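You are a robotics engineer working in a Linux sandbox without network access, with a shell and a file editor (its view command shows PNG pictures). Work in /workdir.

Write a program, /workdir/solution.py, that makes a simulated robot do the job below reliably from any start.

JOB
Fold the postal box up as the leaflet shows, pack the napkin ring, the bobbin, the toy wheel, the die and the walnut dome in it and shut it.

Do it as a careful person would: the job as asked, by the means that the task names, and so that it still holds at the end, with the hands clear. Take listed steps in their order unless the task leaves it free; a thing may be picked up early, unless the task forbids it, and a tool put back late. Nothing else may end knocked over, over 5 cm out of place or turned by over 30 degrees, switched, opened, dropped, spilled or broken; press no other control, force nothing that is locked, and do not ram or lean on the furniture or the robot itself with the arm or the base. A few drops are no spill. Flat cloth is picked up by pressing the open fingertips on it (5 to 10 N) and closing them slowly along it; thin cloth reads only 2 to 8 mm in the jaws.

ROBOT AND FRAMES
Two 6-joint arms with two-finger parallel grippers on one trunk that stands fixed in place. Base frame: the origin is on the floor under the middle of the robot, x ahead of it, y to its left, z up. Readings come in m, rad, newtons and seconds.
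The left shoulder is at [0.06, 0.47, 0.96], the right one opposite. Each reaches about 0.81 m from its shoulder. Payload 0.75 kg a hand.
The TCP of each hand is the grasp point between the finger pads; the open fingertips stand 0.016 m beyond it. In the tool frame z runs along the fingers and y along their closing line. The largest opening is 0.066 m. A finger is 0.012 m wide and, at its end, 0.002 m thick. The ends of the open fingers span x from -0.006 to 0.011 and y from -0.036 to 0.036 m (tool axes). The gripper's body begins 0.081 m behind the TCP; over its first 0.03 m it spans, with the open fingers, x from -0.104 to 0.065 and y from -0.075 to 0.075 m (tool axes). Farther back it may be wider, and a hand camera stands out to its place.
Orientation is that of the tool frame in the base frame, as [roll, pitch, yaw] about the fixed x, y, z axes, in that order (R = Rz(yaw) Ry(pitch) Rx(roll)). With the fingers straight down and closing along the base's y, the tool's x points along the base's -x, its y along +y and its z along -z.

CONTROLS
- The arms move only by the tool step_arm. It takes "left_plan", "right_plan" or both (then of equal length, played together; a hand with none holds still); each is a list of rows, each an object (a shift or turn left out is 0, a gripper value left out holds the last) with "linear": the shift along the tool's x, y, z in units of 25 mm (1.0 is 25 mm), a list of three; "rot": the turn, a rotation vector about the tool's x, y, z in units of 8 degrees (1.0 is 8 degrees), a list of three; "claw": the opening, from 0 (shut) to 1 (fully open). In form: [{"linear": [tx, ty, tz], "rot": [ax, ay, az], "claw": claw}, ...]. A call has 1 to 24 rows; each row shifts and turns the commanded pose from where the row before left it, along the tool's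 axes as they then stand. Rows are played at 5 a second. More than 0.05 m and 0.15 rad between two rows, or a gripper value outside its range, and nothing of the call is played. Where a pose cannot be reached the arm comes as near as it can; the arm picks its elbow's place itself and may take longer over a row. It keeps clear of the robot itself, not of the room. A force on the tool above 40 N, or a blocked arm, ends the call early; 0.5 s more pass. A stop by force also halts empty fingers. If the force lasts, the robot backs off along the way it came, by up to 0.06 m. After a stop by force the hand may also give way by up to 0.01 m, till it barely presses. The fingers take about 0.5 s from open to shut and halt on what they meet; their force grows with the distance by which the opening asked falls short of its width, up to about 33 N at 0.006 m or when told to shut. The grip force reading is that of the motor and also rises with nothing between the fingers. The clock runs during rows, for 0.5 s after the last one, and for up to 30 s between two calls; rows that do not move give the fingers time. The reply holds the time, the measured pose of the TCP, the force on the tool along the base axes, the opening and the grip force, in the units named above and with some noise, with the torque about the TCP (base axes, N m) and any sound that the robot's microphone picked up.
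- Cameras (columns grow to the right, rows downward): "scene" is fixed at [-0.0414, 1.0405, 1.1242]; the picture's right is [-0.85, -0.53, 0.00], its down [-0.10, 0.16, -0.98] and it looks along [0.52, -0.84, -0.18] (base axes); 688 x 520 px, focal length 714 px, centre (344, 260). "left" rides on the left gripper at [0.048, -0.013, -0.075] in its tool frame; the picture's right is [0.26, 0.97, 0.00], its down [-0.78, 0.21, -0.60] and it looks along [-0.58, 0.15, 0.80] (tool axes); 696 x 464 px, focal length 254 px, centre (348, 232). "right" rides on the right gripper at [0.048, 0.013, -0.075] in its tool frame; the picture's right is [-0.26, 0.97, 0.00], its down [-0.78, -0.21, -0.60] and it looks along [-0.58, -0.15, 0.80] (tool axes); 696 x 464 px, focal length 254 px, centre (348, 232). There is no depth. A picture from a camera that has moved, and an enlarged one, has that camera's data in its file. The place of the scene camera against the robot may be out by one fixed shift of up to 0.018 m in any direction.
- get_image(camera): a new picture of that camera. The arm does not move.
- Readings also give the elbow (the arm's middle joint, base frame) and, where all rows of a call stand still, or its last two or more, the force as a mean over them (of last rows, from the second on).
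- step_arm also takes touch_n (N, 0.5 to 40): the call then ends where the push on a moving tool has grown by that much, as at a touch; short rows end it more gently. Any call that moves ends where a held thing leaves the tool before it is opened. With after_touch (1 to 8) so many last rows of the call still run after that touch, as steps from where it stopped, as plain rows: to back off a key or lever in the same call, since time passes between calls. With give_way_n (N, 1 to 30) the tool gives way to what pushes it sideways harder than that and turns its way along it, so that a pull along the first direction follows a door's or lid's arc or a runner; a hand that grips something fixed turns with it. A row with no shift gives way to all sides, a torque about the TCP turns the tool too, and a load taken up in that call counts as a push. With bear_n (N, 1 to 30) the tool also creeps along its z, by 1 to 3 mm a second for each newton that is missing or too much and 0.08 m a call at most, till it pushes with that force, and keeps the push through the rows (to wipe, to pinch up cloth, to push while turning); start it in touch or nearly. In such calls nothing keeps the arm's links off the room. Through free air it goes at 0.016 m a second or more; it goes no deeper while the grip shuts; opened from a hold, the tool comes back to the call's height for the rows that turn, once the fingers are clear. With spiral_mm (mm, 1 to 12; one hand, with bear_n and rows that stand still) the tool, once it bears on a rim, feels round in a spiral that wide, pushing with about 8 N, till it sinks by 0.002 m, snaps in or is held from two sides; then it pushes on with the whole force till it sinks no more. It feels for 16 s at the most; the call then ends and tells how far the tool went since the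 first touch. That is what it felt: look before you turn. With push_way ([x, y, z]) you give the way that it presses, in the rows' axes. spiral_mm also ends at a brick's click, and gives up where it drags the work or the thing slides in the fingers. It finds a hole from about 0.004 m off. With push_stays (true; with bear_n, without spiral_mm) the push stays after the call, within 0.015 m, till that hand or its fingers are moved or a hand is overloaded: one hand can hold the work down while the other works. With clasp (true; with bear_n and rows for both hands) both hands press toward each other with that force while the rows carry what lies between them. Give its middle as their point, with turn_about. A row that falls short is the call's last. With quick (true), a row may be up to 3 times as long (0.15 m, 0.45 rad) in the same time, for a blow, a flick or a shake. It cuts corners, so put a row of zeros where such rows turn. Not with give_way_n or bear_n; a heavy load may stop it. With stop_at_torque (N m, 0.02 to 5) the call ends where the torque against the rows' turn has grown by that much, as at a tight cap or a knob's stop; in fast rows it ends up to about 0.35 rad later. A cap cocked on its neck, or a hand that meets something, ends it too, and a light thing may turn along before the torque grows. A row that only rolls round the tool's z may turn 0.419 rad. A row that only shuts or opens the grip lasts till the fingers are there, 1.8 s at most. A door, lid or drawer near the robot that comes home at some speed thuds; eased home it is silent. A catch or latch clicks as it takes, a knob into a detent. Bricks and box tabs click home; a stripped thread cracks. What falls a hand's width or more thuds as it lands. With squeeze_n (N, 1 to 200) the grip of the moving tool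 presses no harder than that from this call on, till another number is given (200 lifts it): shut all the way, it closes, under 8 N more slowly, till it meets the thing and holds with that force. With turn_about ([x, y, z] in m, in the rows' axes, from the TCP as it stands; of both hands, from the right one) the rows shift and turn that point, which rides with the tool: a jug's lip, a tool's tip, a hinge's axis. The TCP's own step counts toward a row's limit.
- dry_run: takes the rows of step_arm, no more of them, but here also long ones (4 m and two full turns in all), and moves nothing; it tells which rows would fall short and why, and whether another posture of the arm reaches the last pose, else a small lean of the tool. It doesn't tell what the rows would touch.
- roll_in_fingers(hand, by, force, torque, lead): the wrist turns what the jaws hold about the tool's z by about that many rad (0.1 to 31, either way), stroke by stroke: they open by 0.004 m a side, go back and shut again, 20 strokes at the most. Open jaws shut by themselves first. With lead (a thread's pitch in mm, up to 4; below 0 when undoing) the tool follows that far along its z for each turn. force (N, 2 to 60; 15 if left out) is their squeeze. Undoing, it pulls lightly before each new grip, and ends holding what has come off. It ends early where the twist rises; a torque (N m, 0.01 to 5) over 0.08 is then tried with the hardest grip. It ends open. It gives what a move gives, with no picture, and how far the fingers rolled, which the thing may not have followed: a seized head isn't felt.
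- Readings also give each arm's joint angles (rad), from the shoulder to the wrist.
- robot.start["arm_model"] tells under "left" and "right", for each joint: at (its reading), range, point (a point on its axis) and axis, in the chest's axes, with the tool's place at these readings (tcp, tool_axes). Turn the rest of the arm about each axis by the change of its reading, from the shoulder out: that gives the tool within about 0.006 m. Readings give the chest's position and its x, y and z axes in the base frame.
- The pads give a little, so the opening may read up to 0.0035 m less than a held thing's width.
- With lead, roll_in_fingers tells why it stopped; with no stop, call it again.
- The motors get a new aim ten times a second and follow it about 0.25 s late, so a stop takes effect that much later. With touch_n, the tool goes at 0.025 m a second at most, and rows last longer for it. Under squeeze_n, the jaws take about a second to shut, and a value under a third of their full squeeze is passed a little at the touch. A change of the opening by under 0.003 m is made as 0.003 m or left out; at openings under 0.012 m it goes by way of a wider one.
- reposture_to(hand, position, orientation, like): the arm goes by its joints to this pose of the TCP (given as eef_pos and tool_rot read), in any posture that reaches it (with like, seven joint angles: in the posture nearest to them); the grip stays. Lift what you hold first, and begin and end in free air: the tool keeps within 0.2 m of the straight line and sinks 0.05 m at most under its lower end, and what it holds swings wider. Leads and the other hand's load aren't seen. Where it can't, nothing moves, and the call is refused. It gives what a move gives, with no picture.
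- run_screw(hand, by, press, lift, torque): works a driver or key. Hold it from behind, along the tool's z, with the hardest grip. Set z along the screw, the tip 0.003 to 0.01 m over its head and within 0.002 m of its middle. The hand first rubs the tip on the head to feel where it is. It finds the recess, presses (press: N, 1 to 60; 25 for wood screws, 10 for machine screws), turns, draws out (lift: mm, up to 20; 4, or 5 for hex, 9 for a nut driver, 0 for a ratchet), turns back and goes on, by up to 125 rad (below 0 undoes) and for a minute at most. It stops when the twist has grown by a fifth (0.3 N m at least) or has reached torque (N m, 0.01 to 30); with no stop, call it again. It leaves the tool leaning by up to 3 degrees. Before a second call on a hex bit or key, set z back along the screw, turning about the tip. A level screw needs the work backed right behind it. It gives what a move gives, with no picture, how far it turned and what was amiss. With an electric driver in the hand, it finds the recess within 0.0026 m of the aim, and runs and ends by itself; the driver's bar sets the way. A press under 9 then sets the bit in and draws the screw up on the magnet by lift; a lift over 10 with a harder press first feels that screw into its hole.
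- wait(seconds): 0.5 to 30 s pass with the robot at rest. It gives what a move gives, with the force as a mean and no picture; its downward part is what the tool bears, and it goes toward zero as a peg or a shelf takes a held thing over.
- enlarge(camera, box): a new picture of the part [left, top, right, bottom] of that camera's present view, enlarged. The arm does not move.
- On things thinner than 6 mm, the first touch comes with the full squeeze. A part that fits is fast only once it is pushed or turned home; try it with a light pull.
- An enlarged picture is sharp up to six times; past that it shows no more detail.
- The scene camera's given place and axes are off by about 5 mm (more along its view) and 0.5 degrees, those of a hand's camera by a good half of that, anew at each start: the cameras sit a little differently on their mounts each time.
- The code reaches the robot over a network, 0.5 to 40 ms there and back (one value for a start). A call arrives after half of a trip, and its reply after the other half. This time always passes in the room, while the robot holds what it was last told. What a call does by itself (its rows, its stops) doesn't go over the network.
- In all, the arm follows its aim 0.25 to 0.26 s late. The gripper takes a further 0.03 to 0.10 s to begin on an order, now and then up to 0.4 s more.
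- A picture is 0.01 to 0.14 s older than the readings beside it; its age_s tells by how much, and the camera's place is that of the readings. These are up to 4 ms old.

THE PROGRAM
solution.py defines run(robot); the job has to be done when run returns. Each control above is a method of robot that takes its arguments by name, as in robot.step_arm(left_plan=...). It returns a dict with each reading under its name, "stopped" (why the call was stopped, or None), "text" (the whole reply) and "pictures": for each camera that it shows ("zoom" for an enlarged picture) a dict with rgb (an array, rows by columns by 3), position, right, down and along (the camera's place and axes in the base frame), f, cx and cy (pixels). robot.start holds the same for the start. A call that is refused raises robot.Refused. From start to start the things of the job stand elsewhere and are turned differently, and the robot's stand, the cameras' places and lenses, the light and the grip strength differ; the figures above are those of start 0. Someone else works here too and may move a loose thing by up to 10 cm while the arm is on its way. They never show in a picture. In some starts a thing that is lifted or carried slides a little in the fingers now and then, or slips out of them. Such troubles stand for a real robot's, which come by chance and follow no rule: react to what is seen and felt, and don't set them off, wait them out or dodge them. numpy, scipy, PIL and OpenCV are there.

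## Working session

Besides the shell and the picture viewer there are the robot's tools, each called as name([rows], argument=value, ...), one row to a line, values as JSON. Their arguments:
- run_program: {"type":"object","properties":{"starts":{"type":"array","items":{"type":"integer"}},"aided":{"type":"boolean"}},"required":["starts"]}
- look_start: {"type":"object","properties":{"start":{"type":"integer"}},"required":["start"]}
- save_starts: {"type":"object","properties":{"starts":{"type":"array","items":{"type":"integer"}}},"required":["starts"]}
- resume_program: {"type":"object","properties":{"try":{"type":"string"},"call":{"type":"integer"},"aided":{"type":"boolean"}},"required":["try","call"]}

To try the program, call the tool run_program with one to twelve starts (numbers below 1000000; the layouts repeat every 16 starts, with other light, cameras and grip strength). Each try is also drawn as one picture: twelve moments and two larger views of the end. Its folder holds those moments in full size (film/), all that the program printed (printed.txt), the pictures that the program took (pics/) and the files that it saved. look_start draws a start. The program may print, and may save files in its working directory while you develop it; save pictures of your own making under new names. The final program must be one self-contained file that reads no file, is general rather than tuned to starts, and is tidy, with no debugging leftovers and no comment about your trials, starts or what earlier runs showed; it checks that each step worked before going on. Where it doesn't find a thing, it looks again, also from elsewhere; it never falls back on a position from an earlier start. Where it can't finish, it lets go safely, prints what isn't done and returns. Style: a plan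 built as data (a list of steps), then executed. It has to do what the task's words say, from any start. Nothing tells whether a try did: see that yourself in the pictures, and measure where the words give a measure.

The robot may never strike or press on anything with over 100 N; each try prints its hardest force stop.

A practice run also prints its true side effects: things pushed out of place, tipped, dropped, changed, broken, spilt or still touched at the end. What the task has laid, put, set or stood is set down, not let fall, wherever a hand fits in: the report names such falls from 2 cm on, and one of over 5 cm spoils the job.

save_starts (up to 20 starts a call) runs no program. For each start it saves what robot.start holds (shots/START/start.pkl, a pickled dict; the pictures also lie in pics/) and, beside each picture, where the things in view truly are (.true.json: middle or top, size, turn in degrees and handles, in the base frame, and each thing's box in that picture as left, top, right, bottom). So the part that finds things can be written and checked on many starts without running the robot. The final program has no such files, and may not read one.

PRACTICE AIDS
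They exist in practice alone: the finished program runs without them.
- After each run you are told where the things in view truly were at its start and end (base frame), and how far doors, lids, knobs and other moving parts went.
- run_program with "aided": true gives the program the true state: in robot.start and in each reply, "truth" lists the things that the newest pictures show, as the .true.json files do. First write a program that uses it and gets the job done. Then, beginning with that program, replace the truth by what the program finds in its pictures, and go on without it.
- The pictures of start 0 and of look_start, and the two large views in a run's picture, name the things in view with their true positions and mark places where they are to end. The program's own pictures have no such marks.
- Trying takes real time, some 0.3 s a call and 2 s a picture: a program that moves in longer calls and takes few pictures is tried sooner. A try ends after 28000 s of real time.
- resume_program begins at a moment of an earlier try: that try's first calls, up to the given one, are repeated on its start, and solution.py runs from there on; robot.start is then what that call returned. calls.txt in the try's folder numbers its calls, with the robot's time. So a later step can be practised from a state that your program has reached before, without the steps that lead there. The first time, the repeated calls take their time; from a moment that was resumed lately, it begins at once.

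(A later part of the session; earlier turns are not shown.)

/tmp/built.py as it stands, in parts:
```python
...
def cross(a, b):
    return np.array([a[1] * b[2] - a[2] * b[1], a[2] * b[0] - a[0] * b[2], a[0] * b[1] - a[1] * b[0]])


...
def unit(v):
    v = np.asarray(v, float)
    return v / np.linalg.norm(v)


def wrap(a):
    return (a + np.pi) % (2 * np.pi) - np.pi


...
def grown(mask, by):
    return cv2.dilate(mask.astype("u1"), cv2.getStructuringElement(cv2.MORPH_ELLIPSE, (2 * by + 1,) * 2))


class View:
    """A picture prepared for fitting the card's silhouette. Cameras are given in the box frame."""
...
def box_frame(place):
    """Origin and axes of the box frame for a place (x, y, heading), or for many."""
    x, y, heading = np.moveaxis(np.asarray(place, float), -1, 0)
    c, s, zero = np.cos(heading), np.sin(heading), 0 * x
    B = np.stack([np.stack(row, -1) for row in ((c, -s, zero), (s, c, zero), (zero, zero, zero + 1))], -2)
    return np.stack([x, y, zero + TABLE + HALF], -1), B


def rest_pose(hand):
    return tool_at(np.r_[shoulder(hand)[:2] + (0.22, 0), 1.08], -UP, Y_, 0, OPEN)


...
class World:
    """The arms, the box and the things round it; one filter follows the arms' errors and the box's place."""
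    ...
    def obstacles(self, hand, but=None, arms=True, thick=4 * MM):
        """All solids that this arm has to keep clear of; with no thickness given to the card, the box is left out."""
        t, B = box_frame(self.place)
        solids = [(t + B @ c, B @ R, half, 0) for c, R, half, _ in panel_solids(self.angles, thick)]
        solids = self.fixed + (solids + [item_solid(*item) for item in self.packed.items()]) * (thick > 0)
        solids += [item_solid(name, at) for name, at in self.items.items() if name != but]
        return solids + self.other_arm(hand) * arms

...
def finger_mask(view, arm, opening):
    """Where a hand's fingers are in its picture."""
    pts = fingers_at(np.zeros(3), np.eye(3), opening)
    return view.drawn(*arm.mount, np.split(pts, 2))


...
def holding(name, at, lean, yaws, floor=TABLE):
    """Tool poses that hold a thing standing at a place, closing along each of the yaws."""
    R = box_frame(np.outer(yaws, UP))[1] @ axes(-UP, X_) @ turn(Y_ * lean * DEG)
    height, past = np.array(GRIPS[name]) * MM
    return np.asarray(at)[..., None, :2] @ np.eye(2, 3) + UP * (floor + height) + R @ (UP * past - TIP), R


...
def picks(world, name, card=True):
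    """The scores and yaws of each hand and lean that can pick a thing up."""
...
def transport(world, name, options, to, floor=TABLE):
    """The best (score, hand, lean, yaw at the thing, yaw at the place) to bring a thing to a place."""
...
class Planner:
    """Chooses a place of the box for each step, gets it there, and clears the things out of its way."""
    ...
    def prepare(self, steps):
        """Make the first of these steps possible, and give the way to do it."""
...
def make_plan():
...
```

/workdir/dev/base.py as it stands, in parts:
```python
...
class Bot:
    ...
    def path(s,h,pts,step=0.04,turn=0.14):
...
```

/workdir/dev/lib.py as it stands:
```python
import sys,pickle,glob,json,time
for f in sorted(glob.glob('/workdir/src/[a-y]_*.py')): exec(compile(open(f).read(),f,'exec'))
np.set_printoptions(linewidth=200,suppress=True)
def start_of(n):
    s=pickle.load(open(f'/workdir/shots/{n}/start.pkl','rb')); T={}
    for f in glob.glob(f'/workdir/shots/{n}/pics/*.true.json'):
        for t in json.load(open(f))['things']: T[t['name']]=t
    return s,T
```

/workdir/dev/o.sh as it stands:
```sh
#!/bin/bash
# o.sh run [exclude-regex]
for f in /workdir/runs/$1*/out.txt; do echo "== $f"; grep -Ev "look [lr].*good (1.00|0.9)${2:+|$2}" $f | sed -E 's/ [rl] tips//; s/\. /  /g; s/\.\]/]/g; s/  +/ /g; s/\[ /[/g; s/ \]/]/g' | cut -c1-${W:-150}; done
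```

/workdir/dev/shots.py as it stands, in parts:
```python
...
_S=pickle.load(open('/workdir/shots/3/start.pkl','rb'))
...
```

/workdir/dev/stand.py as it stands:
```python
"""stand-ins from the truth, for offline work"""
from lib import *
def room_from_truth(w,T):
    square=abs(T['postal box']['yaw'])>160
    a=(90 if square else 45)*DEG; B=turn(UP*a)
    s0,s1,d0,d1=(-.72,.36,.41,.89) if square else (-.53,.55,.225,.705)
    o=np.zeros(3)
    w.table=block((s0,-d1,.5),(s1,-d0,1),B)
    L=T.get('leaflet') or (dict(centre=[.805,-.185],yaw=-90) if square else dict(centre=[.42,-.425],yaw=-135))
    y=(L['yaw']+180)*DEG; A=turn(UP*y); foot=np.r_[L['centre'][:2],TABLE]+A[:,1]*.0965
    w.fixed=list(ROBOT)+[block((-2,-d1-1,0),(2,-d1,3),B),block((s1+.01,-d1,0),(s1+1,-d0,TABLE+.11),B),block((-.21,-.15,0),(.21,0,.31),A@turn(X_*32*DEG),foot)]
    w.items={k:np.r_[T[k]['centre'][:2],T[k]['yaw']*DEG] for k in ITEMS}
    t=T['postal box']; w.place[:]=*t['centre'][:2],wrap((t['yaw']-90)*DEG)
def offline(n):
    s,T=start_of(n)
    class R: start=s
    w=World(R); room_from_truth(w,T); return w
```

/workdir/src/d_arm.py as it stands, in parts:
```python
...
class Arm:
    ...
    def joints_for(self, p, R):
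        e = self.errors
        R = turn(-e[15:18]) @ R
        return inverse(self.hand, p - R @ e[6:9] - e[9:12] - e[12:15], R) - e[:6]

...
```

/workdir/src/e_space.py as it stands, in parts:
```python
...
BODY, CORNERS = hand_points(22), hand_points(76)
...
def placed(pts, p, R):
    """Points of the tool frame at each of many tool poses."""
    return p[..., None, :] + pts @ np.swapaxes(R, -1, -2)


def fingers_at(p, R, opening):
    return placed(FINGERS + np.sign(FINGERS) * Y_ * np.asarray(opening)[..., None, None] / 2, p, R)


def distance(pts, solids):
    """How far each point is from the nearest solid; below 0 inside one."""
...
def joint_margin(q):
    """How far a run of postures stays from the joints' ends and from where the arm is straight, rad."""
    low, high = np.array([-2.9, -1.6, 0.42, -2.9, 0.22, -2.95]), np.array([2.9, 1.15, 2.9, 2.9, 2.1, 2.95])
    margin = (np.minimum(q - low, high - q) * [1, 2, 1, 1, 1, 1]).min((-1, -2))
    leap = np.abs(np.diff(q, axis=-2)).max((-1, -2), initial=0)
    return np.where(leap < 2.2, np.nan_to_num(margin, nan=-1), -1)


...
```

```bash
cd /workdir && cat src/d_arm.py dev/rig.py; cat dev/s.sh dev/ov.sh dev/st.sh dev/sol_whole.py
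```

```text
# ---------------------------------------------------------------- the arms

JOINTS = [0, 1, 3, 4, 5, 6]     # the six real joints among the seven readings
STIFFNESS = np.array([140, 265, 250, 55, 170, 24])              # N m / rad
DRAG = np.array([2, 20, 6, 2.5, 3.5, 2.5]) * 1e-3               # lag of a joint that moves on, rad
PRESSED_DRAG = np.array([2, 10, 5, 3, 5, 3]) * 1e-3             # the same while a press takes the arm's weight
PRESSED_BIAS = np.array([0, 16, -6, 0, 0, 0]) * 1e-3
SLACK = np.array([1.2, 5, 6, 3.5, 4, 4]) * 1e-3                 # how much the lag differs from place to place
OPEN = 0.066                    # largest opening
TIP = np.array([2.75, 0, 16]) * MM                              # between the fingertips, tool frame


def shoulder(hand):
    return np.array([0.06, 0.47 if hand == "left" else -0.47, 0.96])


def forward(hand, q):
    """TCP, tool axes and Jacobian at these joint angles."""
    s = -1 if hand == "left" else 1
    p, R, points, spin = shoulder(hand), np.eye(3), [], []
    links = ((0, 0, 0), (0.06, 0, 0.3), (0, 0, 0.3), (0, 0, 0), (0, 0, 0), (0, 0, 0.2))
    for angle, axis, link in zip(q, (s * UP, Y_, Y_, s * UP, Y_, s * UP), links):
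        points.append(p)
        spin.append(R @ axis)
        R = R @ turn(axis * angle)
        p = p + R @ link
    return p, R, np.vstack([np.cross(spin, p - np.array(points)).T, np.array(spin).T])


def inverse(hand, p, R):
    """Joint angles (elbow up, wrist bent down) for tool poses; NaN where they are out of reach."""
    s = -1 if hand == "left" else 1
    w = p - 0.2 * R[..., 2] - shoulder(hand)
    r = np.hypot(w[..., 0], w[..., 1])
    far, upper, bend = np.hypot(r, w[..., 2]), np.hypot(0.06, 0.3), np.arctan2(0.06, 0.3)
    with np.errstate(invalid="ignore"):
        lift = np.arctan2(r, w[..., 2]) - np.arccos((upper ** 2 + far ** 2 - 0.09) / (2 * upper * far)) - bend
        elbow = np.pi - np.arccos((upper ** 2 + 0.09 - far ** 2) / (0.6 * upper)) + bend
    waist = np.arctan2(w[..., 1], w[..., 0])
    cw, sw, ce, se = np.cos(waist), np.sin(waist), np.cos(lift + elbow), np.sin(lift + elbow)
    forearm = np.stack([np.stack(row, -1) for row in (
        (cw * ce, sw * ce, -se), (-sw, cw, 0 * cw), (cw * se, sw * se, ce))], -2)
    M = forearm @ R
    return np.stack([s * waist, lift, elbow, s * np.arctan2(M[..., 1, 2], M[..., 0, 2]),
                     np.arccos(np.clip(M[..., 2, 2], -1, 1)), s * np.arctan2(M[..., 2, 1], -M[..., 2, 0])], -1)


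def sag(q):
    """The lag that the arm's own weight causes."""
    return np.array([0, -8 - 22 * np.sin(q[1] + 0.2), -5, 0, 0, 0]) * 1e-3


def force_of(J, lag):
    """The force that a lag of the three big joints stands for."""
    return np.linalg.solve(J[:3, :3].T, (STIFFNESS * lag)[:3])


class Arm:
    """One arm: its readings, its calibration, and moves that allow for its joints' friction."""

    def __init__(self, robot, hand, errors):
        self.robot, self.hand = robot, hand
        self.errors = errors    # joint offsets, tool shift, base shift, and what is left over near here
        self.clicked = False
        self.read(robot.start)
        self.doubt = np.diag(np.r_[np.zeros(6), SLACK ** 2])    # covariance of the command's shift and turn, and the bias
        self.guess_command(sag(self.q) / 2)
        self.goal = self.q.copy()
        self.opening = OPEN
        self.sense = np.zeros(6)                                # the way that each joint last moved
        self.bias = np.zeros(6)                                 # lag that is left in free air near here
        self.trim = np.zeros(6)                                 # lag that is left under a press
        self.boost = 0.0                                        # force that a press has fallen short by
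        self.lead = np.zeros(6)                                 # how far the last aim lay beyond the goal
        self.travel = 0.0
        self.eased = 0                                          # how often a pinning press was too hard and was eased
        self.mount = nominal_mount(hand)
        self.load = None                                        # the name and the width of what it carries
        self.other = None                                       # the other arm
        self.view = None                                        # a view with the open fingers in it

    def read(self, reply):
        h = self.hand
        R = Rotation.from_euler("xyz", reply[h + "_tool_rot"]).as_matrix()
        self.q = inverse(h, np.array(reply[h + "_eef_pos"]), R)
        joints = np.array(reply[h + "_joint angles"])[JOINTS]
        if not np.abs(self.q - joints).max() < 0.02:
            self.q = joints
        self.force = np.array(reply.get(h + "_mean force", reply[h + "_force"]))
        self.torque = np.array(reply[h + "_wrist_torque"])
        self.width = reply[h + "_grip_width"]
        self.squeeze = reply[h + "_finger_force"]
        self.clicked |= bool(re.search("heard:.*click", reply["text"]))

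    def guess_command(self, lead):
        """Rows count from the robot's commanded pose, which is not told. It lies about so far beyond the joints."""
        self.command = forward(self.hand, self.q + lead)[:2]
        self.doubt[:6] = self.doubt[:, :6] = 0
        self.doubt[:6, :6] = np.diag([4 * MM] * 3 + [0.015] * 3) ** 2

    def forget(self, share):
        """The bias holds less well, the farther the arm goes."""
        keep = np.r_[np.ones(6), np.full(6, np.exp(-share))]
        self.bias = self.bias * keep[6:]
        self.doubt = self.doubt * np.outer(keep, keep) + np.diag(np.r_[SLACK, SLACK] ** 2 * (1 - keep ** 2))

    def pose(self, q=None):
        """Best estimate of the true TCP and tool axes."""
        e = self.errors
        p, R, _ = forward(self.hand, (self.q if q is None else q) + e[:6])
        return p + R @ e[6:9] + e[9:12] + e[12:15], turn(e[15:18]) @ R

    def tip(self, finger=0):
        """Where a fingertip (1 or -1 along the tool's y), or the point between them, is."""
        p, R = self.pose()
        return p + R @ (TIP + Y_ * finger * self.width / 2)

    def joints_for(self, p, R):
        e = self.errors
        R = turn(-e[15:18]) @ R
        return inverse(self.hand, p - R @ e[6:9] - e[9:12] - e[12:15], R) - e[:6]

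    def rows(self, q, opening, force=0.0, finger=0, shove=np.zeros(3)):
        """Rows that lead on to these joint angles, with what friction and a press on a fingertip ask for."""
        change = q - self.goal
        self.sense = np.clip(self.sense + change / 0.002, -1, 1)
        self.travel += np.abs(change).max()
        self.forget(np.abs(change).max())
        self.goal = q
        _, R, J = forward(self.hand, q)
        lever = R @ (TIP + Y_ * finger * self.width / 2)
        aim = q + sag(q) + self.bias + self.trim + DRAG * self.sense
        if force:
            load = -J.T @ np.r_[UP, cross(lever, UP)] / STIFFNESS
            aim += min(force / 14, 1) * PRESSED_BIAS + (PRESSED_DRAG - DRAG) * self.sense
            aim += load * force + load * (self.boost + force_of(J, self.trim)[2]) * [1, 1, 1, 0, 0, 0]
        aim += J.T @ np.r_[shove, cross(lever, shove)] / STIFFNESS
        self.lead = aim - q
        return self.rows_to(*forward(self.hand, aim)[:2], opening)

    def rows_to(self, p, R, opening):
        (p0, R0), rows = self.command, []
        shift, spin = p - p0, turn_of(R0.T @ R)
        n = int(max(np.linalg.norm(shift) / 0.049, np.linalg.norm(spin) / 0.145)) + 1
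        for k in range(n):
            rows.append({"linear": (R0.T @ shift / n / 0.025).tolist(), "rot": (spin / n / (8 * DEG)).tolist()})
            if opening != self.opening:
                rows[-1]["claw"] = float(np.clip((self.opening + (opening - self.opening) * (k + 1) / n) / OPEN, 0, 1))
            R0 = R0 @ turn(spin / n)
        self.command, self.opening = (p, R), opening
        return rows

    def send(self, rows, **options):
        """Play rows and give the row that they were stopped in, if any. A stop leaves both arms without their aims."""
        reply, other = self.robot.step_arm(**{self.hand + "_plan": rows}, **options), self.other
        self.read(reply)
        other.read(reply)
        stopped, aim = reply["stopped"], other.command
        if stopped:
            self.goal, self.opening = self.q.copy(), self.width
            for arm in (self, other):
                arm.guess_command(sag(arm.q) / 2)
        elif any("out of reach" in key for key in reply):       # the aim has been cut short too
            short = np.linalg.norm(self.pose(self.goal)[0] - self.pose()[0])
            self.goal = self.q.copy()
            self.guess_command(self.lead)
            if short > 0.03:
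                raise Stopped(f"the {self.hand} arm could not go on")
        if self.load and (self.width < self.load[1] - 5 * MM or "left the tool" in (stopped or "")):
            name, self.load = self.load[0], None
            raise Failed(f"the {name} slipped out")
        if not stopped:
            return None
        if "left the tool" not in stopped:
            if f"({other.hand} hand)" not in stopped or other.eased > 2:
                other.goal = other.q.copy()
                raise Stopped(f"a move of the {self.hand} arm was {stopped}")
            other.eased, aim = other.eased + 1, raised(aim, 3 * MM)
        other.send(other.rows_to(*aim, other.opening))
        row = re.search(r"row (\d+)", stopped)
        return int(row[1]) if row else len(rows)

    def play(self, path, **options):
        """Go through a list of aims. Card that leaves the fingers is no reason to stay stopped."""
        path = list(path)
        while path:
            rows, ends = [], []
            while len(ends) < len(path) and len(rows) < 19:
                rows += self.rows(*path[len(ends)])
                ends.append(len(rows))
            row = self.send(rows, **options)
            del path[:len(ends) if row is None else np.searchsorted(ends, row)]

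    def line(self, poses, opening, step, spin):
        """Joint angles and openings along straight lines through poses, each (p, R) or (p, R, opening)."""
        (p0, R0), o0, path = self.pose(self.goal), self.opening, []
        for p, R, *given in poses:
            o = given[0] if given else o0 if opening is None else opening
            w = turn_of(R0.T @ R)
            n = int(max(np.linalg.norm(p - p0) / step, np.linalg.norm(w) / spin)) + 1
            for t in np.arange(1, n + 1) / n:
                q = self.joints_for(p0 + (p - p0) * t, R0 @ turn(w * t))
                if np.isnan(q).any():
                    raise Failed(f"out of the {self.hand} arm's reach")
                path.append((q, o if t == 1 else o0 + (o - o0) * t))
            p0, R0, o0 = p, R, o
        return path

    def learn(self, start):
        """After a move in free air, share the miss out between the bias and the command that is on record."""
        if np.linalg.norm(self.pose(self.goal)[0] - self.pose()[0]) > 0.028:
            self.goal = self.q.copy()
            self.guess_command(self.lead)
            raise Failed(f"the {self.hand} arm fell short")
        (p, _, J), centre, lever = forward(self.hand, self.q), shoulder(self.hand), np.eye(6)
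        lever[:3, 3:] = -skew(p - centre)
        H = np.c_[-np.linalg.lstsq(J, lever, rcond=0.01)[0], np.eye(6)]
        moved = (np.abs(self.q - start) > 0.004) & (np.abs(self.sense) == 1)
        noise = np.array([1.5, 3, 3, 2.5, 2.5, 2.5]) * np.where(moved, 1e-3, 2e-3)
        gain = self.doubt @ H.T @ np.linalg.inv(H @ self.doubt @ H.T + np.diag(noise ** 2))
        shift, spin, bias = np.split(gain @ np.clip(self.goal - self.q, -0.03, 0.03), [3, 6])
        self.command = centre + shift + turn(spin) @ (self.command[0] - centre), turn(spin) @ self.command[1]
        self.doubt = self.doubt - gain @ H @ self.doubt + np.diag([0.1 * MM] * 3 + [3e-4] * 3 + [0] * 6) ** 2
        self.bias = self.bias + bias
        self.forget(0.1)

    def move(self, poses, opening=None, step=6 * MM, spin=3 * DEG, rest=1, free=False, **options):
        """Go along straight lines through true tool poses."""
        start, path = self.q, self.line(poses, opening, step, spin)
        self.trim, self.boost = np.zeros(6), 0.0
        self.play(path + path[-1:] * rest, **options)
        if free:
            self.learn(start)

    def press(self, poses, force, finger=0, opening=None, step=6 * MM, spin=3 * DEG, shove=np.zeros(3), **options):
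        """Go through poses while a fingertip bears down; what is amiss is made up for in the next call."""
        if not self.trim.any():
            self.sense[1:3] = 0
        qs, openings = zip(*self.line(poses, opening, step, spin))
        if openings[-1] != self.opening:                        # the fingers answer a row sooner than the arm
            qs, openings = qs + qs[-1:], (self.opening,) + openings
        self.play([(q, o, force, finger, shove) for q, o in zip(qs, openings)], **options)
        self.adapt(force)

    def trace(self, poses, finger, shove, most=14.0, **options):
        """Go through poses against a load on a fingertip; what the arm is off by is made up for in the next call."""
        path = [(self.joints_for(p, R), opening, 0, finger, shove) for p, R, opening in poses]
        if np.isnan([step[0] for step in path]).any():
            raise Failed(f"out of the {self.hand} arm's reach")
        self.play(path + path[-1:], **options)
        self.trim = self.trim + 0.5 * (self.goal - self.q)
        self.trim *= min(1, most / np.linalg.norm(force_of(forward(self.hand, self.q)[2], self.trim)))

    def insist(self, pose, finger, shove, within=2 * MM, tries=3):
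        """Keep at a pose till the fingertip is there."""
        for _ in range(tries):
            if np.linalg.norm(pose[0] + pose[1] @ (TIP + Y_ * finger * self.width / 2) - self.tip(finger)) < within:
                break
            self.trace([pose], finger, shove)

    def bear(self, pose, force, finger=0, shares=(0.5, 0.85, 1)):
        """Build up a press at one pose. What the resting joints' friction holds back comes once they move."""
        for share in shares:
            self.press([pose], force * share, finger)
            self.boost = min(self.boost, 3)
            if self.force[2] > force - 2:
                break

    def adapt(self, force):
        J, miss = forward(self.hand, self.q)[2], self.goal - self.q
        miss -= np.linalg.lstsq(J, np.eye(6)[2] * (J[2] @ miss), rcond=0.01)[0]
        self.trim = np.clip(self.trim + 0.6 * miss, -0.06, 0.06)
        self.boost = np.clip(self.boost + 0.6 * (force - self.force[2]), -14, 14)

    def swing(self, postures, opening=None):
        """A move by the joints, in free air."""
        corners = np.array([self.goal, *np.atleast_2d(postures)])
        if np.isnan(corners).any():
            raise Failed(f"out of the {self.hand} arm's reach")
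        start, self.trim = self.q, np.zeros(6)
        way = np.r_[0, np.cumsum((np.abs(np.diff(corners, axis=0)) * [1, 1, 1, 0.6, 0.6, 0.6]).max(1) + 1e-9)]
        n = int(way[-1] / 0.07) + 2
        at = way[-1] * (1 - np.cos(np.pi * np.r_[1:n + 1, n] / n)) / 2
        opening = self.opening if opening is None else opening
        self.play([(np.array([np.interp(s, way, joint) for joint in corners.T]), opening) for s in at])
        self.learn(start)

    def settle(self, p, R, within=0.8 * MM, tries=3):
        """Come to rest at a pose in free air."""
        for _ in range(tries):
            self.move([(p, R)], free=True)
            now, axes_now = self.pose()
            if np.linalg.norm(now - p) < within and np.linalg.norm(turn_of(axes_now @ R.T)) < 0.7 * DEG:
                break

    def grip(self, opening, **options):
        for _ in range(2):
            if self.send([{"linear": [0, 0, 0], "claw": opening / OPEN}, {"linear": [0, 0, 0]}], **options) is None:
                break
        self.opening = opening
from lib import *
import lib, traceback
from stand import room_from_truth
class Counted:
    """counts the robot's calls so that a try can be resumed at a mark"""
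    def __init__(s,robot,n=0): s.r=robot; s.n=n; s.start=robot.start; s.Refused=robot.Refused; s.truth={}; s.clock=0
    def __getattr__(s,k):
        if k.startswith('_'): raise AttributeError(k)
        def call(**o):
            s.n+=1; r=getattr(s.r,k)(**o); s.clock=r.get('clock',s.clock)
            if r.get('pictures'): s.truth={t['name']:t for t in r.get('truth',[])}; TRUE.update(s.truth)
            for l in r['text'].split('\n'):
                if re.search('(?i)sound|microphone|click|thud|crack',l): print('   SOUND',s.n,l[:100])
            if k=='step_arm' and 'w' in OPT:
                h='left' if 'left_plan' in o else 'right'; a=OPT['w'].arms[h]
                LOG.append(dict(n=s.n,h=h,aim=inverse(h,*a.command),goal=a.goal.copy(),sense=a.sense.copy(),bias=a.bias.copy(),trim=a.trim.copy(),boost=a.boost,rows=len(o[h+'_plan']),r={k:v for k,v in r.items() if k.startswith(h) or k in('stopped','clock')},by=sys._getframe(3).f_code.co_name))
            for key in r:
                if 'out of reach' in key: print('   CLIP',s.n,r[key][:100])
            if r.get('stopped'): print('   STOP',s.n,r['stopped'][:120])
            return r
        return call
LOG=[]; LAST={}; SHOTS=[]; TRUE={}; OPT=dict(level=1,sync=True,scene=False)
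def tell(w):
    d={k[11:]:round(t['now']) for k,t in w.robot.truth.items() if 'now' in t}
    for k,t in w.robot.truth.items():
        if k=='postal box': d['box']=(*t['centre'][:2],(t['yaw']-90)%360,t['tilt'])
        if k in ITEMS: d[k]=(*t['centre'],t['tilt'])
    def differs(a,b): return a!=b if np.isscalar(a) or np.isscalar(b) else (np.abs(np.subtract(a,b))>([.0025,.0025,1.5 if a[2]>1 else .002,1.5])).any()
    ch={k:v for k,v in d.items() if differs(LAST.get(k,0),v)}; LAST.update(ch)
    if ch: print('   T',w.robot.n,str(ch).replace("'",''))
_picture=World.picture
def picture(w,hand):
    pic=_picture(w,hand); n=w.robot.n
    cv2.imwrite(f'p{n:04d}.png',pic['rgb'][...,::-1])
    if hand=='scene': tell(w); return pic
    a=w.arms[hand]
    SHOTS.append(dict(n=n,hand=hand,pic={k:v for k,v in pic.items() if k!='rgb'},cam=w.camera(hand),x=w.x.copy(),P=w.P.copy(),angles=dict(w.angles),q=a.q.copy(),width=a.width,mount=a.mount,travel=a.travel,truth=dict(TRUE),shown=list(w.robot.truth),tag=sys._getframe(1).f_code.co_name,step=OPT.get('step'),items=pickle.loads(pickle.dumps((w.items,w.packed)))))
    tell(w); return pic
World.picture=picture
def true_angles(w): return {**w.angles,**{k[11:]:t['now']*DEG for k,t in TRUE.items() if 'now' in t and k[11:] in PANELS}}
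def true_place(): t=TRUE['postal box']; return np.r_[t['centre'][:2],wrap((t['yaw']-90)*DEG)]
def scene_shot(w):
    pic=OPT['scenepic']; c,R=stated_camera(pic); t,B=box_frame(w.place)
    px,d=project(pic,c,R,t+B@(-.04,0,.06)); h=pic['f']*.17/d
    box=[int(max(0,px[0]-h*1.3)),int(max(0,px[1]-h)),int(min(688,px[0]+h*1.3)),int(min(520,px[1]+h))]
    z=w.robot.enlarge(camera='scene',box=box)['pictures']['zoom']; cv2.imwrite(f's{w.robot.n:04d}.png',z['rgb'][...,::-1]); tell(w)
def note(w,arm,tag,level=1):
    if w is None: print('     ',tag,arm.force.round()); return
    t=[(w.point_in_box(arm.tip(f))/MM).round(1) for f in (1,-1)]; g=arm.pose(arm.goal); p=arm.pose()
    B=box_frame(w.place)[1]
    print(f'  {w.robot.n} {tag}: {arm.hand[0]} tips {t[0]} {t[1]} lag {((g[0]-p[0])@B/MM).round(1)} F {(arm.force@B).round()} w {arm.width/MM:.1f}/{arm.opening/MM:.1f} sq {arm.squeeze:.0f}'.replace('  ',' ').replace('  ',' '))
    if level>1 and OPT['level']>1:
        if OPT['scene']: scene_shot(w)
        else: w.picture(arm.hand)
def report(w,route):
    B=w.table[1]; f=lambda pl:f'{(pl[:2]@B[:2,:2]*[1,-1]).round(3)} {pl[2]/DEG:.0f}'
    pl,ways,ch,_,c=route[0]; way=chosen(ways,ch)
    print(f'  route from {f(w.place)} ->',f(pl) if (pl!=w.place).any() else 'here',way.hand,f'cost {way.cost:.2f} score {1.3-c**(1/3):.2f}',{k:v for k,v in way.__dict__.items() if k in('most','flip','tilt','grip','top','figures')},(way.jaws.flip,way.jaws.lean) if hasattr(way,'jaws') else '')
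def seen(w,hand,fit,free):
    if SHOTS: SHOTS[-1]['free']=list(free)
    if fit is None: print(f'  {w.robot.n} look: no fit'); return
    ta=true_angles(w); x=w.x+fit['gain']@fit['x'][:6]; e=x[36:]-true_place() if TRUE else np.zeros(3)
    print(f"  {w.robot.n} look {hand[0]} n {fit['count']} good {fit['good']:.2f}{'' if fit['sound'] else ' UNSOUND'} dx {(fit['x'][:3]/MM).round(1)} err {(e[:2]/MM).round(1)} {wrap(e[2])/DEG:.1f}",{k:(round(fit['angles'][k]/DEG),round(ta[k]/DEG) if 'postal box '+k in w.robot.truth else None) for k in free} or '')
def measure(w,hand,free,doubt):
    view=View(w.picture(hand)); print(f'  doubt {doubt:.1f}',end=''); return w.match(hand,view,free)
def note_room(found,angle,before,behind,ends,score,at,heading): print(f'  room angle {angle/DEG:.1f} before {before:.3f} behind {behind:.3f} ends {np.round(ends,2)} leaflet {score:.2f} {at.round(3)} {heading/DEG:.0f}')
def item_error(w,name,at): return ((at[:2]-TRUE[name]['centre'][:2]-(w.place-true_place())[:2])/MM).round(1) if name in TRUE else ''
def note_items(w,fits): print('  items',' '.join(f'{k[:3]} {c:.1f} {s:.2f} {item_error(w,k,at)}' for k,(c,s,at) in fits.items()))
def note_spot(w,name,score,at,costs):
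    if SHOTS: SHOTS[-1]['name']=name
    print(f'  {w.robot.n} spot {name} {score:.2f} moved {((at-w.items[name])[:2]/MM).round(1)} err {item_error(w,name,at)}',{k[:3]:round(float(v),1) for k,v in costs.items()})
_stock=take_stock
def counted_stock(w,step):
    OPT['fails']=OPT.get('fails',0)+1
    if OPT['fails']>OPT.get('maxfails',2): raise SystemExit
    _stock(w,step)
lib.take_stock=counted_stock; lib.note_room=note_room; lib.note_items=note_items; lib.note_spot=note_spot
lib.note=note; lib.report=report; lib.seen=seen; lib.measure=measure
def state(w,k):
    d={k:v for k,v in w.__dict__.items() if k not in('robot','arms')}
    return pickle.dumps((d,{h:{k:v for k,v in a.__dict__.items() if k not in('robot','errors','view','other')} for h,a in w.arms.items()},LAST,TRUE,k))
def mark(w,k,extra=''):
    open(f'mark{w.robot.n}.pkl','wb').write(state(w,k)); print('MARK',w.robot.n,f'{w.robot.clock:.0f}s {time.time()-OPT["t0"]:.0f}s  [{k}]',extra); done()
def begin(robot,run=None,call=0,**opt):
    sys.stdout=open('out.txt','w',buffering=1); OPT.update(opt,t0=time.time())
    w=World(Counted(robot,call)); k=0; OPT['w']=w
    if run:
        d,arms,last,true,k=pickle.load(open(glob.glob(f'/workdir/runs/{run}*/mark{call}.pkl')[0],'rb'))
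        w.x[:]=d.pop('x'); w.__dict__.update(d); LAST.update(last); TRUE.update(true)
        for h,a in w.arms.items():
            a.__dict__.update(arms[h])
            if 'doubt' not in arms[h]: a.bias=np.zeros(6); a.doubt[:6,:6]*=2
        pics=pickle.load(open(glob.glob(f'/workdir/runs/{run}*/pics.pkl')[0],'rb'))
    else: pics=robot.start['pictures']; TRUE.update({t['name']:t for t in robot.start.get('truth',[])})
    pickle.dump(pics,open('pics.pkl','wb')); OPT['scenepic']=pics['scene']
    for h,a in w.arms.items(): a.view=View(pics[h]); a.view.hidden=grown(finger_mask(a.view,a,OPEN),12)
    return w,k
def truth_survey(w):
    pics=w.robot.start['pictures']
    for h,a in w.arms.items(): a.mount,g=fit_mount(pics[h],h,a.width); print(h,g)
    room_from_truth(w,TRUE); w.disturbed(.005,.02); w.rest('left'); w.inspect('right'); w.rest('right'); w.inspect('left')
def go(w,k0,k1=99,levels={},plan=None):
    plan=plan or make_plan(); P=Planner(w)
    try:
        for k in range(k0,min(k1,len(plan))):
            OPT['step']=k; OPT['level']=levels.get(k,1); mark(w,k,plan[k].what); carry_out(w,P,plan[k:])
        mark(w,k+1,'end')
    except (Exception,SystemExit): traceback.print_exc(file=sys.stdout,limit=-3,chain=False)
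    finally: done()
def whole(robot,k1=99,levels={},**opt):
    w,k=begin(robot,**opt)
    try: survey(w)
    except Exception: traceback.print_exc(file=sys.stdout); return done()
    go(w,0,k1,levels)
    for h in HANDS:
        with suppress(Failed): w.rest(h)
def done(): pickle.dump(SHOTS,open('shots.pkl','wb')); pickle.dump(LOG,open('log.pkl','wb'))
#!/bin/bash
# s.sh run call k1 [levels] [opts]
cat > /workdir/solution.py <<F
import sys; sys.path.insert(0,'/workdir/dev')
from rig import *
def run(robot):
    w,k=begin(robot,'$1',$2,${5:-maxfails=1}); go(w,k,$3,levels={$4})
F
#!/bin/bash
# ov.sh run : troubles and the marks they fall under, and the last truth
for f in /workdir/runs/$1*/out.txt; do echo "== $f"; grep -E "MARK|Trying|STOP|CLIP|Failed|Error|SystemExit" $f | awk '/^MARK/{m=$0; next} {if(m!="")print m; m=""; print} END{print m}' | cut -c1-${W:-170}; done
#!/bin/bash
# st.sh run k0 k1 [exclude] : the log of these steps
W=${W:-190} /workdir/dev/o.sh $1 "${4:-look . n .* good 0.[89]. dx[^{]*$|drag|down:}" | awk -v a="[$2]" -v b="[$3]" '/^MARK/ && index($0,a){p=1} /^MARK/ && index($0,b){print; p=0} p'
import sys; sys.path.insert(0,'/workdir/dev')
from rig import *
def run(robot): whole(robot,maxfails=6)
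```

```bash
cd /workdir && dev/st.sh 099_start7 8 9 | tail -40; cat dev/shots.py | head -60; cat dev/dry.py
```

```text
MARK 322 650s 538s [8] turn the right back ear in
 route from [0.163 0.299] 52 -> [0.286 0.294] 49 left cost 0.00 score 1.09 {'grip': [1, 0]} 
 T 326 {front wall: -1}
 326 spot die 0.71 moved [-1.5 1.5] err [1.2 -1] {'bob': 19.8, 'wal': 8.1, 'toy': 5.9, 'nap': 16.0, 'die': 7.4}
 329 took die: [266 -131.3 13.5] [240.1 -118.4 13.4] lag [0.6 2 -2.5] F [-0 3 2] w 29.0/0.0 sq 18
 336 left die: [280.4 -114.1 71.4] [246.4 -97 71.4] lag [-1.4 -0.5 -1.5] F [0 -6 -3] w 38.0/38.0 sq 0
Trying to turn the right back ear in: there is no way to carry the die.
 T 341 {right back ear: -8, die: (0.581, 0.031, 0.755, 0)}
 items toy 1.9 0.93 [1.1 -0] die 2.7 0.89 [0.6 -1.5] wal 2.7 0.91 [1.6 -1.5] bob 4.8 0.83 [-0.4 -0] nap 5.8 0.81 [1.6 1.5]
 route from [0.161 0.301] 52 -> [0.286 0.294] 49 left cost 0.00 score 1.09 {'grip': [1, 0]} 
 353 spot die 0.87 moved [0 1.5] err [0.6 -0] {'bob': 17.7, 'wal': 7.2, 'toy': 8.5, 'nap': 16.7, 'die': 3.9}
 356 took die: [273 -129.6 10.1] [246.8 -117.1 10.2] lag [-0.1 1.3 0.8] F [-0 5 2] w 29.0/0.0 sq 17
 363 left die: [283.9 -112.6 63.6] [249.7 -96.1 63.8] lag [1.1 -0.7 2.8] F [-0 -6 -3] w 38.0/38.0 sq 0
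Trying to turn the right back ear in: there is no way to carry the die.
 T 368 {left front ear: 90}
 items toy 1.9 0.93 [0.6 -2.1] bob 2.0 0.94 [-1.4 -1.1] nap 4.4 0.89 [1.1 -0.6]
 items toy 1.6 0.94 [0.5 -2.3] bob 2.0 0.94 [-1.5 -1.3] die 2.8 0.89 [1 -2.3] nap 4.4 0.89 [1 -0.8] wal 6.4 0.76 [1 -2.8]
 route from [0.163 0.301] 52 -> [0.286 0.294] 49 left cost 0.00 score 1.09 {'grip': [1, 0]} 
 384 spot die 0.88 moved [0 1.5] err [1 -0.8] {'bob': 17.6, 'wal': 7.5, 'toy': 8.5, 'nap': 16.5, 'die': 3.6}
 387 took die: [270.7 -127.5 10.9] [244.6 -114.9 10.7] lag [1.6 0.6 0.1] F [-0 5 2] w 29.0/0.0 sq 18
 394 left die: [284.1 -109.5 65.4] [249.8 -93.3 65.5] lag [0.4 -2 1.7] F [0 -6 -3] w 38.0/38.0 sq 0
Trying to turn the right back ear in: there is no way to carry the die.
 T 399 {right back ear: -9, die: (0.581, 0.036, 0.755, 0)}
 items toy 1.7 0.93 [0.9 -1.4] wal 2.4 0.92 [1.4 -1.9] die 3.2 0.87 [0.4 -2.9] nap 4.4 0.85 [1.4 -0.4] bob 5.4 0.81 [-0.6 -0.4]
Traceback (most recent call last):
 File "/workdir/dev/rig.py", line 104, in go
 OPT['step']=k; OPT['level']=levels.get(k,1); mark(w,k,plan[k].what); carry_out(w,P,plan[k:])
 ~~~~~~~~~^^^^^^^^^^^^^^
 File "/workdir/src/m_run.py", line 49, in carry_out
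 raise Failed(f"could not {step.what}")
lib.Failed: could not turn the right back ear in
"""logged pictures with the state they were taken in"""
import os
from lib import *
from stand import room_from_truth
_S=pickle.load(open('/workdir/shots/3/start.pkl','rb'))
class _R: start=_S
def shots(pattern):
    for d in sorted(glob.glob(f'/workdir/runs/{pattern}*/')):
        try: L=pickle.load(open(d+'shots.pkl','rb'))
        except Exception: continue
        for s in L: s['dir']=d; s['id']=d.split('/')[-2].replace('_start','.')+f":{s['n']}"; yield s
def shot(i):
    r,n=i.split(':'); return next(s for s in shots(r.replace('.','_start')) if s['id']==i)
def load(s):
    w=World(_R); w.x[:]=s['x']; w.P=s['P'].copy(); w.angles=dict(s['angles']); a=w.arms[s['hand']]
    a.q,a.width,a.mount,a.travel=s['q'],s['width'],s['mount'],s['travel']; a.goal=a.q.copy()
    w.items,w.packed=s.get('items',({},{}))
    return w,dict(s['pic'],rgb=cv2.imread(s['dir']+f"p{s['n']:04d}.png")[...,::-1].copy())
def true_angles(s): return {**s['angles'],**{k[11:]:t['now']*DEG for k,t in s['truth'].items() if 'now' in t and k[11:] in PANELS}}
def overlay(view,c,R,angles,im=None,col=(255,255,0)):
    im=view.pic['rgb'].copy() if im is None else im
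    i,px,n,b=view.edges(c,R,angles)
    for p,k in zip(px,b): cv2.circle(im,tuple(map(int,(p*4).round())),4,(255,0,255) if k else col,-1,shift=2)
    return im
def sheet(ims,name,cols=2,scale=1):
    ims=[cv2.resize(i,None,fx=scale,fy=scale,interpolation=cv2.INTER_AREA) for i in ims]; ims+=[ims[0]*0]*(-len(ims)%cols)
    cv2.imwrite(name,np.vstack([np.hstack(ims[i:i+cols]) for i in range(0,len(ims),cols)])[...,::-1])
def label(im,t): cv2.putText(im,t,(4,22),0,.7,(0,0,0),4); cv2.putText(im,t,(4,22),0,.7,(255,255,255),1); return im
def overlay(view,c,R,angles,im=None,col=(255,255,0)):
    im=view.pic['rgb'].copy() if im is None else im
    px=view.slopes(c,R,angles,(),*view.outline(c,R,angles))[1]
    for p in px: cv2.circle(im,tuple(map(int,(p*4).round())),4,col,-1,shift=2)
    return im
def evid(v): return np.dstack([(128+127*v.evidence).astype('u1')]*3)
def full(i):
    """a shot's world with the room from the last mark before it"""
    s=shot(i); w,pic=load(s)
    marks=sorted((int(os.path.basename(f)[4:-4]),f) for f in glob.glob(s['dir']+'mark*.pkl'))
    f=([f for n,f in marks if n<=s['n']] or [marks[0][1]])[-1]
    d,arms,*_=pickle.load(open(f,'rb')); w.table,w.fixed=d['table'],d['fixed']
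    o=w.arms[s['hand']].other; o.__dict__.update(arms[o.hand])
    for h,a in w.arms.items(): a.view=View(_S['pictures'][h]); a.view.hidden=grown(finger_mask(a.view,a,OPEN),12)
    return s,w,pic
"""the planner on a layout without the robot: python dev/dry.py start..."""
import sys; sys.path.insert(0,'/workdir/dev')
from stand import *
import lib, traceback
from plot import *
V=int(os.environ.get('V',0)) if (os:=__import__('os')) else 0
EV=[]; SNAP=[]
def sd(w,p): return (np.array(p[:2])@w.table[1][:2,:2]*[1,-1]).round(2)
def snap(w,tag): SNAP.append((tag,w.place.copy(),dict(w.angles),{k:v.copy() for k,v in {**w.items,**w.packed}.items()}))
def carry(w,name,to,slot=None):
    floor=TABLE+2*HALF*(slot is not None); c=transport(w,name,picks(w,name),to,floor)
    if c is None: raise Failed('no hand can bring '+name)
    at=w.items[name]; w.items[name]=np.r_[to[:2],c[4]]
    if slot is not None: w.packed[name]=w.items.pop(name)
    EV.append(('P' if slot is not None else 'p')+name[0]+f'{c[1][0].upper()}{abs(c[2])}:{c[0]:.1f}'); V and print('   carry',name,sd(w,at),'->',sd(w,to),c[1],c[2],round(c[0],2)); snap(w,'carry '+name); return c[1]
def slide(self,way,arm,end):
    w=self.world; EV.append(f'D{np.linalg.norm((end-w.place)[:2])*100:.0f}'); V and print('   drag',sd(w,w.place),'->',sd(w,end),round(end[2]/DEG),arm.hand)
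    w.shift(end+RNG.normal(size=3)*[.005,.005,.025]); snap(w,'drag')
lib.carry=carry; Planner.slide=slide; lib.report=lambda w,r:None
def run(n):
    global RNG; RNG=np.random.default_rng(n); EV.clear(); SNAP.clear(); t0=time.time()
    w=offline(n); P=Planner(w); plan=make_plan(); snap(w,'start'); low=[]
    try:
        for k,s in enumerate(plan):
            way=P.prepare(plan[k:]); sc=P.scores(s,w.angles,w.place[None],.5)[1][0]; low.append((round(sc,2),k))
            V and print(k,s.what,way.hand,sd(w,w.place),round(w.place[2]/DEG),round(sc,2))
            EV.append(str(k)) if EV[-1:] and not EV[-1].isdigit() else 0
            if isinstance(s,Pack): s.do(w,way,P)
            w.angles=s.result(w.angles); w.shift(w.place+RNG.normal(size=3)*[.002,.002,.01])
    except Failed as e: EV.append('FAILED '+s.what+': '+str(e)); snap(w,'failed')
    print(n,f'{time.time()-t0:.0f}s',' '.join(EV),'low',[(float(a),b) for a,b in sorted(low)[:3]],flush=True)
    return w
def draw(w,name):
    tiles=[]; B=w.table[1][:2,:2]
    def px(p): s,d=(np.atleast_2d(p)[:,:2]@B*[1,-1]).T; c=w.table[0][:2]@B*[1,-1]; return np.c_[190-(s-c[0])*300,100-(d-c[1])*300].round().astype('i4')
    for tag,pl,ang,items in SNAP[:20]:
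        im=np.full((230,380,3),255,'u1')
        for c,R,h,_ in [w.table]+w.fixed:
            cv2.polylines(im,[cv2.convexHull(px(c+np.array(list(product((1,-1),repeat=3)))*h@R.T))],True,(150,150,150))
        t,Bb=box_frame(pl)
        for k,(R,at) in panel_frames(ang).items(): cv2.polylines(im,[px((PANELS[k]['poly']@R[:,:2].T+at)@Bb.T+t)],True,(40,100,160))
        for k,at in items.items(): cv2.circle(im,tuple(map(int,px(at)[0])),6,(0,0,200)); cv2.putText(im,k[0],tuple(map(int,px(at)[0]+(-4,4))),0,.35,(0,0,0))
        cv2.putText(im,tag,(3,12),0,.4,(0,0,0)); tiles.append(im)
    tiles+=[tiles[0]*0]*(-len(tiles)%4); cv2.imwrite(name,np.vstack([np.hstack(tiles[i:i+4]) for i in range(0,len(tiles),4)]))
if __name__=='__main__':
    for n in map(int,sys.argv[1:]): draw(run(n),f'/tmp/dry{n}.png')
```

```bash
cd /workdir && cat > dev/at.py <<'E'
"""a world as it was at a mark"""
from shots import *
import lib
def at_mark(run,n):
    w=World(_R); d,arms,last,true,k=pickle.load(open(glob.glob(f'/workdir/runs/{run}*/mark{n}.pkl')[0],'rb'))
    w.x[:]=d.pop('x'); w.__dict__.update(d)
    for h,a in w.arms.items():
        a.__dict__.update(arms[h]); a.view=View(_S['pictures'][h]); a.view.hidden=grown(finger_mask(a.view,a,OPEN),12)
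    return w,k,true
from shots import _R,_S
E
cat > /tmp/t1.py <<'E'
import sys; sys.path.insert(0,'/workdir/dev')
from at import *
w,k,true=at_mark('099_start7',322)
lib.report=lambda w,r:None
class Done(Exception): pass
def carry(w,name,to,slot=None):
    c=transport(w,name,picks(w,name),to); print(name,w.items[name],to,c)
    _,hand,lean,yaw,last=c
    arm=w.arms[hand]; o=arm.other; o.q=o.joints_for(*rest_pose(o.hand)[:2]); o.goal=o.q
    a,b=[(p[0],R[0]) for p,R in (holding(name,w.items[name],lean,[yaw]),holding(name,to,lean,[last]))]
    print(arm.joints_for(*a).round(2),arm.joints_for(*b).round(2))
    (p0,R0),(p1,R1),ups=a,b,np.array([15,30,46,62])*MM; solids=w.obstacles(hand,name)
    spin = wrap(np.arctan2(*(R1 @ R0.T)[1::-1, 0]))
    tip0, tip1, ts = p0 + R0 @ TIP, p1 + R1 @ TIP, np.linspace(0, 1, 25)[:, None]
    side= cross(UP, unit(tip1 - tip0 + 1e-6))
    for bulge, whole in product((0, 0.06, -0.06, 0.12, -0.12, 0.2, -0.2), (0, -np.sign(spin))):
            tips = tip0 + (tip1 - tip0) * ts + side * bulge * np.sin(np.pi * ts)
            R = box_frame(ts * UP * (spin + 2 * np.pi * whole))[1] @ R0
            p = tips - R @ TIP + ups[:, None, None] * UP
            load = tips * [1, 1, 0] + (TABLE + ups[:, None, None] + 0.034) * UP
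            G=np.array([distance(placed(BODY, p, R), solids).min(2) - 0.012, distance(load, solids) - 0.034, distance(fingers_at(p, R, .03), solids).min(2) - 0.005]); gaps=G.min(0)
            k = np.minimum(gaps, 0.005).argmax(0)
            k = np.max([np.pad(k, 2, "edge")[n:n + len(k)] for n in range(5)], 0), np.arange(len(k))
            q = arm.joints_for(p[k], R)
            print(bulge,whole,joint_margin(q).round(2),np.isnan(q).any(),np.abs(q[-1] - arm.joints_for(p[k][-1], R1)).max().round(2),G[:,k[0],k[1]].min(1).round(3),k[0].max())
    raise Done
lib.carry=carry
P=Planner(w)
try: P.prepare(make_plan()[k:])
except Done: pass
print(w.items,w.place)
E
python /tmp/t1.py; cat src/e_space.py | sed -n 1,154p
```

```text
napkin ring [0.4705 0.0535 0.    ] [0.4620969  0.07959121] (np.float64(1.2381439716190008), 'left', 12, np.float64(3.4033920413889427), np.float64(3.4033920413889427))
[0.76 0.93 1.1  0.1  0.93 2.53] [0.74 0.85 1.26 0.12 0.85 2.49]
0 0 0.41 False 0.0 [0.052 0.056 0.05 ] 0
0 -0.0 0.41 False 0.0 [0.052 0.056 0.05 ] 0
0.06 0 0.33 False 0.0 [0.048 0.044 0.039] 0
0.06 -0.0 0.33 False 0.0 [0.048 0.044 0.039] 0
-0.06 0 0.32 False 0.0 [0.026 0.024 0.035] 0
-0.06 -0.0 0.32 False 0.0 [0.026 0.024 0.035] 0
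0.12 0 0.2 False 0.0 [0.048 0.013 0.018] 3
0.12 -0.0 0.2 False 0.0 [0.048 0.013 0.018] 3
-0.12 0 -0.17 False 0.0 [0.012 0.016 0.025] 2
-0.12 -0.0 -0.17 False 0.0 [0.012 0.016 0.025] 2
0.2 0 0.01 False 0.0 [0.033 0.013 0.018] 3
0.2 -0.0 0.01 False 0.0 [0.033 0.013 0.018] 3
-0.2 0 -1.0 True 0.0 [ 0.012 -0.02  -0.025] 3
-0.2 -0.0 -1.0 True 0.0 [ 0.012 -0.02  -0.025] 3
{'bobbin': array([ 0.629 , -0.1215,  0.    ]), 'walnut dome': array([ 0.568 , -0.1735,  0.    ]), 'toy wheel': array([ 0.587 , -0.0495,  0.    ]), 'napkin ring': array([0.4705, 0.0535, 0.    ]), 'die': array([0.5785    , 0.0265    , 0.06544985])} [ 0.32584926 -0.10003498  0.90379945]


# ---------------------------------------------------------------- room for the arms
# A solid is (centre, axes, half sizes, radius of its upright corners).

HAND_BLOCKS = [((-20, 20), (-75, 75), (88, 125)),               # x, y and distance from the fingertips, mm: rail,
               ((20, 65), (-25, 25), (88, 125)),                # hand camera,
               ((-75, -20), (-35, 35), (100, 130)),             # bracket,
               ((-120, -75), (-30, 30), (110, 155)),            # its end
               ((-35, 35), (-35, 35), (125, 216))]              # and wrist


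def block(low, high, R=np.eye(3), origin=np.zeros(3), corner=0.0):
    low, high = np.array(low, float), np.array(high, float)
    return origin + R @ (low + high) / 2, R, np.abs(high - low) / 2, corner


def hand_points(step):
    grids = [np.meshgrid(*[np.linspace(a, b, int(np.ceil((b - a) / step)) + 1) for a, b in spans])
             for spans in HAND_BLOCKS]
    return (np.vstack([np.stack(g, -1).reshape(-1, 3) for g in grids]) * [1, 1, -1] + [0, 0, 16]) * MM


def finger_points(finger, heights):
    """Points round a shut finger (1 or -1 along the tool's y) at so many mm from its tip."""
    return np.array([(x, finger * y, 16 - h) for h in heights
                     for x in (max(-21, -2 - 0.36 * h), 2.7, min(18, 7.6 + 0.2 * h))
                     for y in (0.1 * h + 0.01, min(25, 2.7 + 0.43 * h))]) * MM


BODY, CORNERS = hand_points(22), hand_points(76)
FINGERS = np.vstack([finger_points(finger, range(0, 89, 8)) for finger in (1, -1)])
FINGER_CORNERS = [72 * s + 6 * h + k for s in (0, 1) for h in (0, 2, 4, 6, 8, 11) for k in (1, 5)]
ROBOT = [block((-0.3, -0.61, 0.78), (0.183, 0.61, 0.846))]
ROBOT += [block((-0.03, y - 0.09, 0.84), (0.15, y + 0.09, 0.93), corner=0.09) for y in (0.47, -0.47)]


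def placed(pts, p, R):
    """Points of the tool frame at each of many tool poses."""
    return p[..., None, :] + pts @ np.swapaxes(R, -1, -2)


def fingers_at(p, R, opening):
    return placed(FINGERS + np.sign(FINGERS) * Y_ * np.asarray(opening)[..., None, None] / 2, p, R)


def distance(pts, solids):
    """How far each point is from the nearest solid; below 0 inside one."""
    flat = np.ascontiguousarray(pts.reshape(-1, 3).T, "f4")
    least = np.ones(flat.shape[1], "f4")
    for centre, R, half, corner in solids:
        edge = np.float32(half - [corner, corner, 0])[:, None]
        x, y, z = np.abs(np.float32(R.T) @ flat - np.float32(centre @ R)[:, None]) - edge
        across = np.maximum(x, y)
        if corner:
            across = np.hypot(np.maximum(x, 0), np.maximum(y, 0)) + np.minimum(across, 0) - corner
        least = np.minimum(least, np.maximum(across, z))
    return least.reshape(pts.shape[:-1])


def hand_solids(p, R, opening):
    fingers = ((-21, 18), (-opening / MM / 2 - 22, opening / MM / 2 + 22), (30, 88))
    tips = ((-12, 13), (-opening / MM / 2 - 12, opening / MM / 2 + 12), (0, 30))
    return [block(*((np.array(spans).T * [1, 1, -1] + [0, 0, 16]) * MM), R, p)
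            for spans in [*HAND_BLOCKS, fingers, tips]]


def panel_solids(angles, thick, skip=()):
    """The panels that stand off the table, in the box frame."""
    solids = []
    for name, (R, t) in panel_frames(angles).items():
        poly = PANELS[name]["poly"]
        if name not in skip and (poly @ R[2, :2] + t[2]).max() > 6 * MM:
            solids.append(block((*poly.min(0), -thick), (*poly.max(0), thick), R, t))
    return solids


def link_points(hand, q, p, R):
    """Points along the middle of the forearm and the upper arm."""
    waist, lift = q[..., 0] * (-1 if hand == "left" else 1), q[..., 1]
    out = 0.06 * np.cos(lift) + 0.3 * np.sin(lift)
    elbow = np.stack([out * np.cos(waist), out * np.sin(waist), 0.3 * np.cos(lift) - 0.06 * np.sin(lift)], -1)
    wrist = p - 0.2 * R[..., 2] - shoulder(hand)
    pts = [elbow + (wrist - elbow) * t for t in np.linspace(0, 1, 7)] + [elbow * 0.8, elbow * 0.6]
    return shoulder(hand) + np.stack(pts, -2)


def lifted(q, lift):
    """A posture changed by as much of a lift as keeps the wrist clear of the waist's axis."""
    for share in (1, 0.75, 0.5, 0.25, 0):
        _, upper, elbow, *_ = higher = q + share * lift
        if 0.06 * np.cos(upper) + 0.3 * (np.sin(upper) + np.sin(upper + elbow)) > 0.15:
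            break
    return higher


def joint_margin(q):
    """How far a run of postures stays from the joints' ends and from where the arm is straight, rad."""
    low, high = np.array([-2.9, -1.6, 0.42, -2.9, 0.22, -2.95]), np.array([2.9, 1.15, 2.9, 2.9, 2.1, 2.95])
    margin = (np.minimum(q - low, high - q) * [1, 2, 1, 1, 1, 1]).min((-1, -2))
    leap = np.abs(np.diff(q, axis=-2)).max((-1, -2), initial=0)
    return np.where(leap < 2.2, np.nan_to_num(margin, nan=-1), -1)


def tool_at(at, along, closing, finger=0, opening=0.0):
    """The pose (p, R, opening) that puts a fingertip, or the point between the tips, at a place."""
    R = axes(np.array(along, float), np.array(closing, float))
    return np.array(at, float) - R @ (TIP + Y_ * finger * opening / 2), R, opening


def level(angle):
    return np.array([np.cos(angle), np.sin(angle), 0.0])


def leaning(angle, towards):
    """The direction of the fingers when the hand leans by an angle towards a level direction."""
    return -UP * np.cos(angle) - towards * np.sin(angle)


def raised(pose, by):
    return (pose[0] + UP * by, *pose[1:])


class Way:
    """One way to do a step: the poses that the hand passes (box frame), its cost and its own figures."""

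    def __init__(self, poses, cost, support=(), **figures):
        self.cost = cost
        self.support = np.array(support, float).reshape(-1, 3)  # points that need the table under them
        self.p, self.R, self.opening = (np.array(part) for part in zip(*poses))
        self.role = None                                        # which hand it is for: "left", "front" and so on
        self.helpers = []                                       # for each task of the other hand: its ways, and which suit
        self.body = placed(BODY, self.p, self.R)
        self.fingers = fingers_at(self.p, self.R, self.opening)
        self.outline = np.vstack([*placed(CORNERS, self.p, self.R), *self.fingers[:, FINGER_CORNERS]])
        self.last = np.vstack([self.body[-1, ::3], self.fingers[-1, FINGER_CORNERS]])
        self.__dict__.update(figures)

    def pose(self, k):
        return self.p[k], self.R[k], self.opening[k]

    def room(self, solids, for_fingers=()):
        """The least gap of the hand's body to the table and to solids, and of its fingers to others."""
        return min(self.body[..., 2].min() - 8 * MM, distance(self.body, solids).min(),
                   distance(self.fingers, for_fingers).min())

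    def held_by(self, role, holders, during=slice(None), allowed=True):
        """Give the other hand a task, to be done in one of those ways that these poses keep clear of."""
        mine = [solid for k in np.arange(len(self.p))[during] for solid in hand_solids(*self.pose(k))]
        theirs = np.array([holder.last for holder in holders])
        near = cKDTree(self.p[during] - 0.1 * self.R[during, :, 2]).query(theirs[:, ::4])[0].min(1) < 0.19
        near[near] = distance(theirs[near], mine).min(1, initial=1) < 12 * MM
        self.role, self.helpers = role, [*self.helpers, (holders, np.flatnonzero(~near & allowed))]
        return self
```

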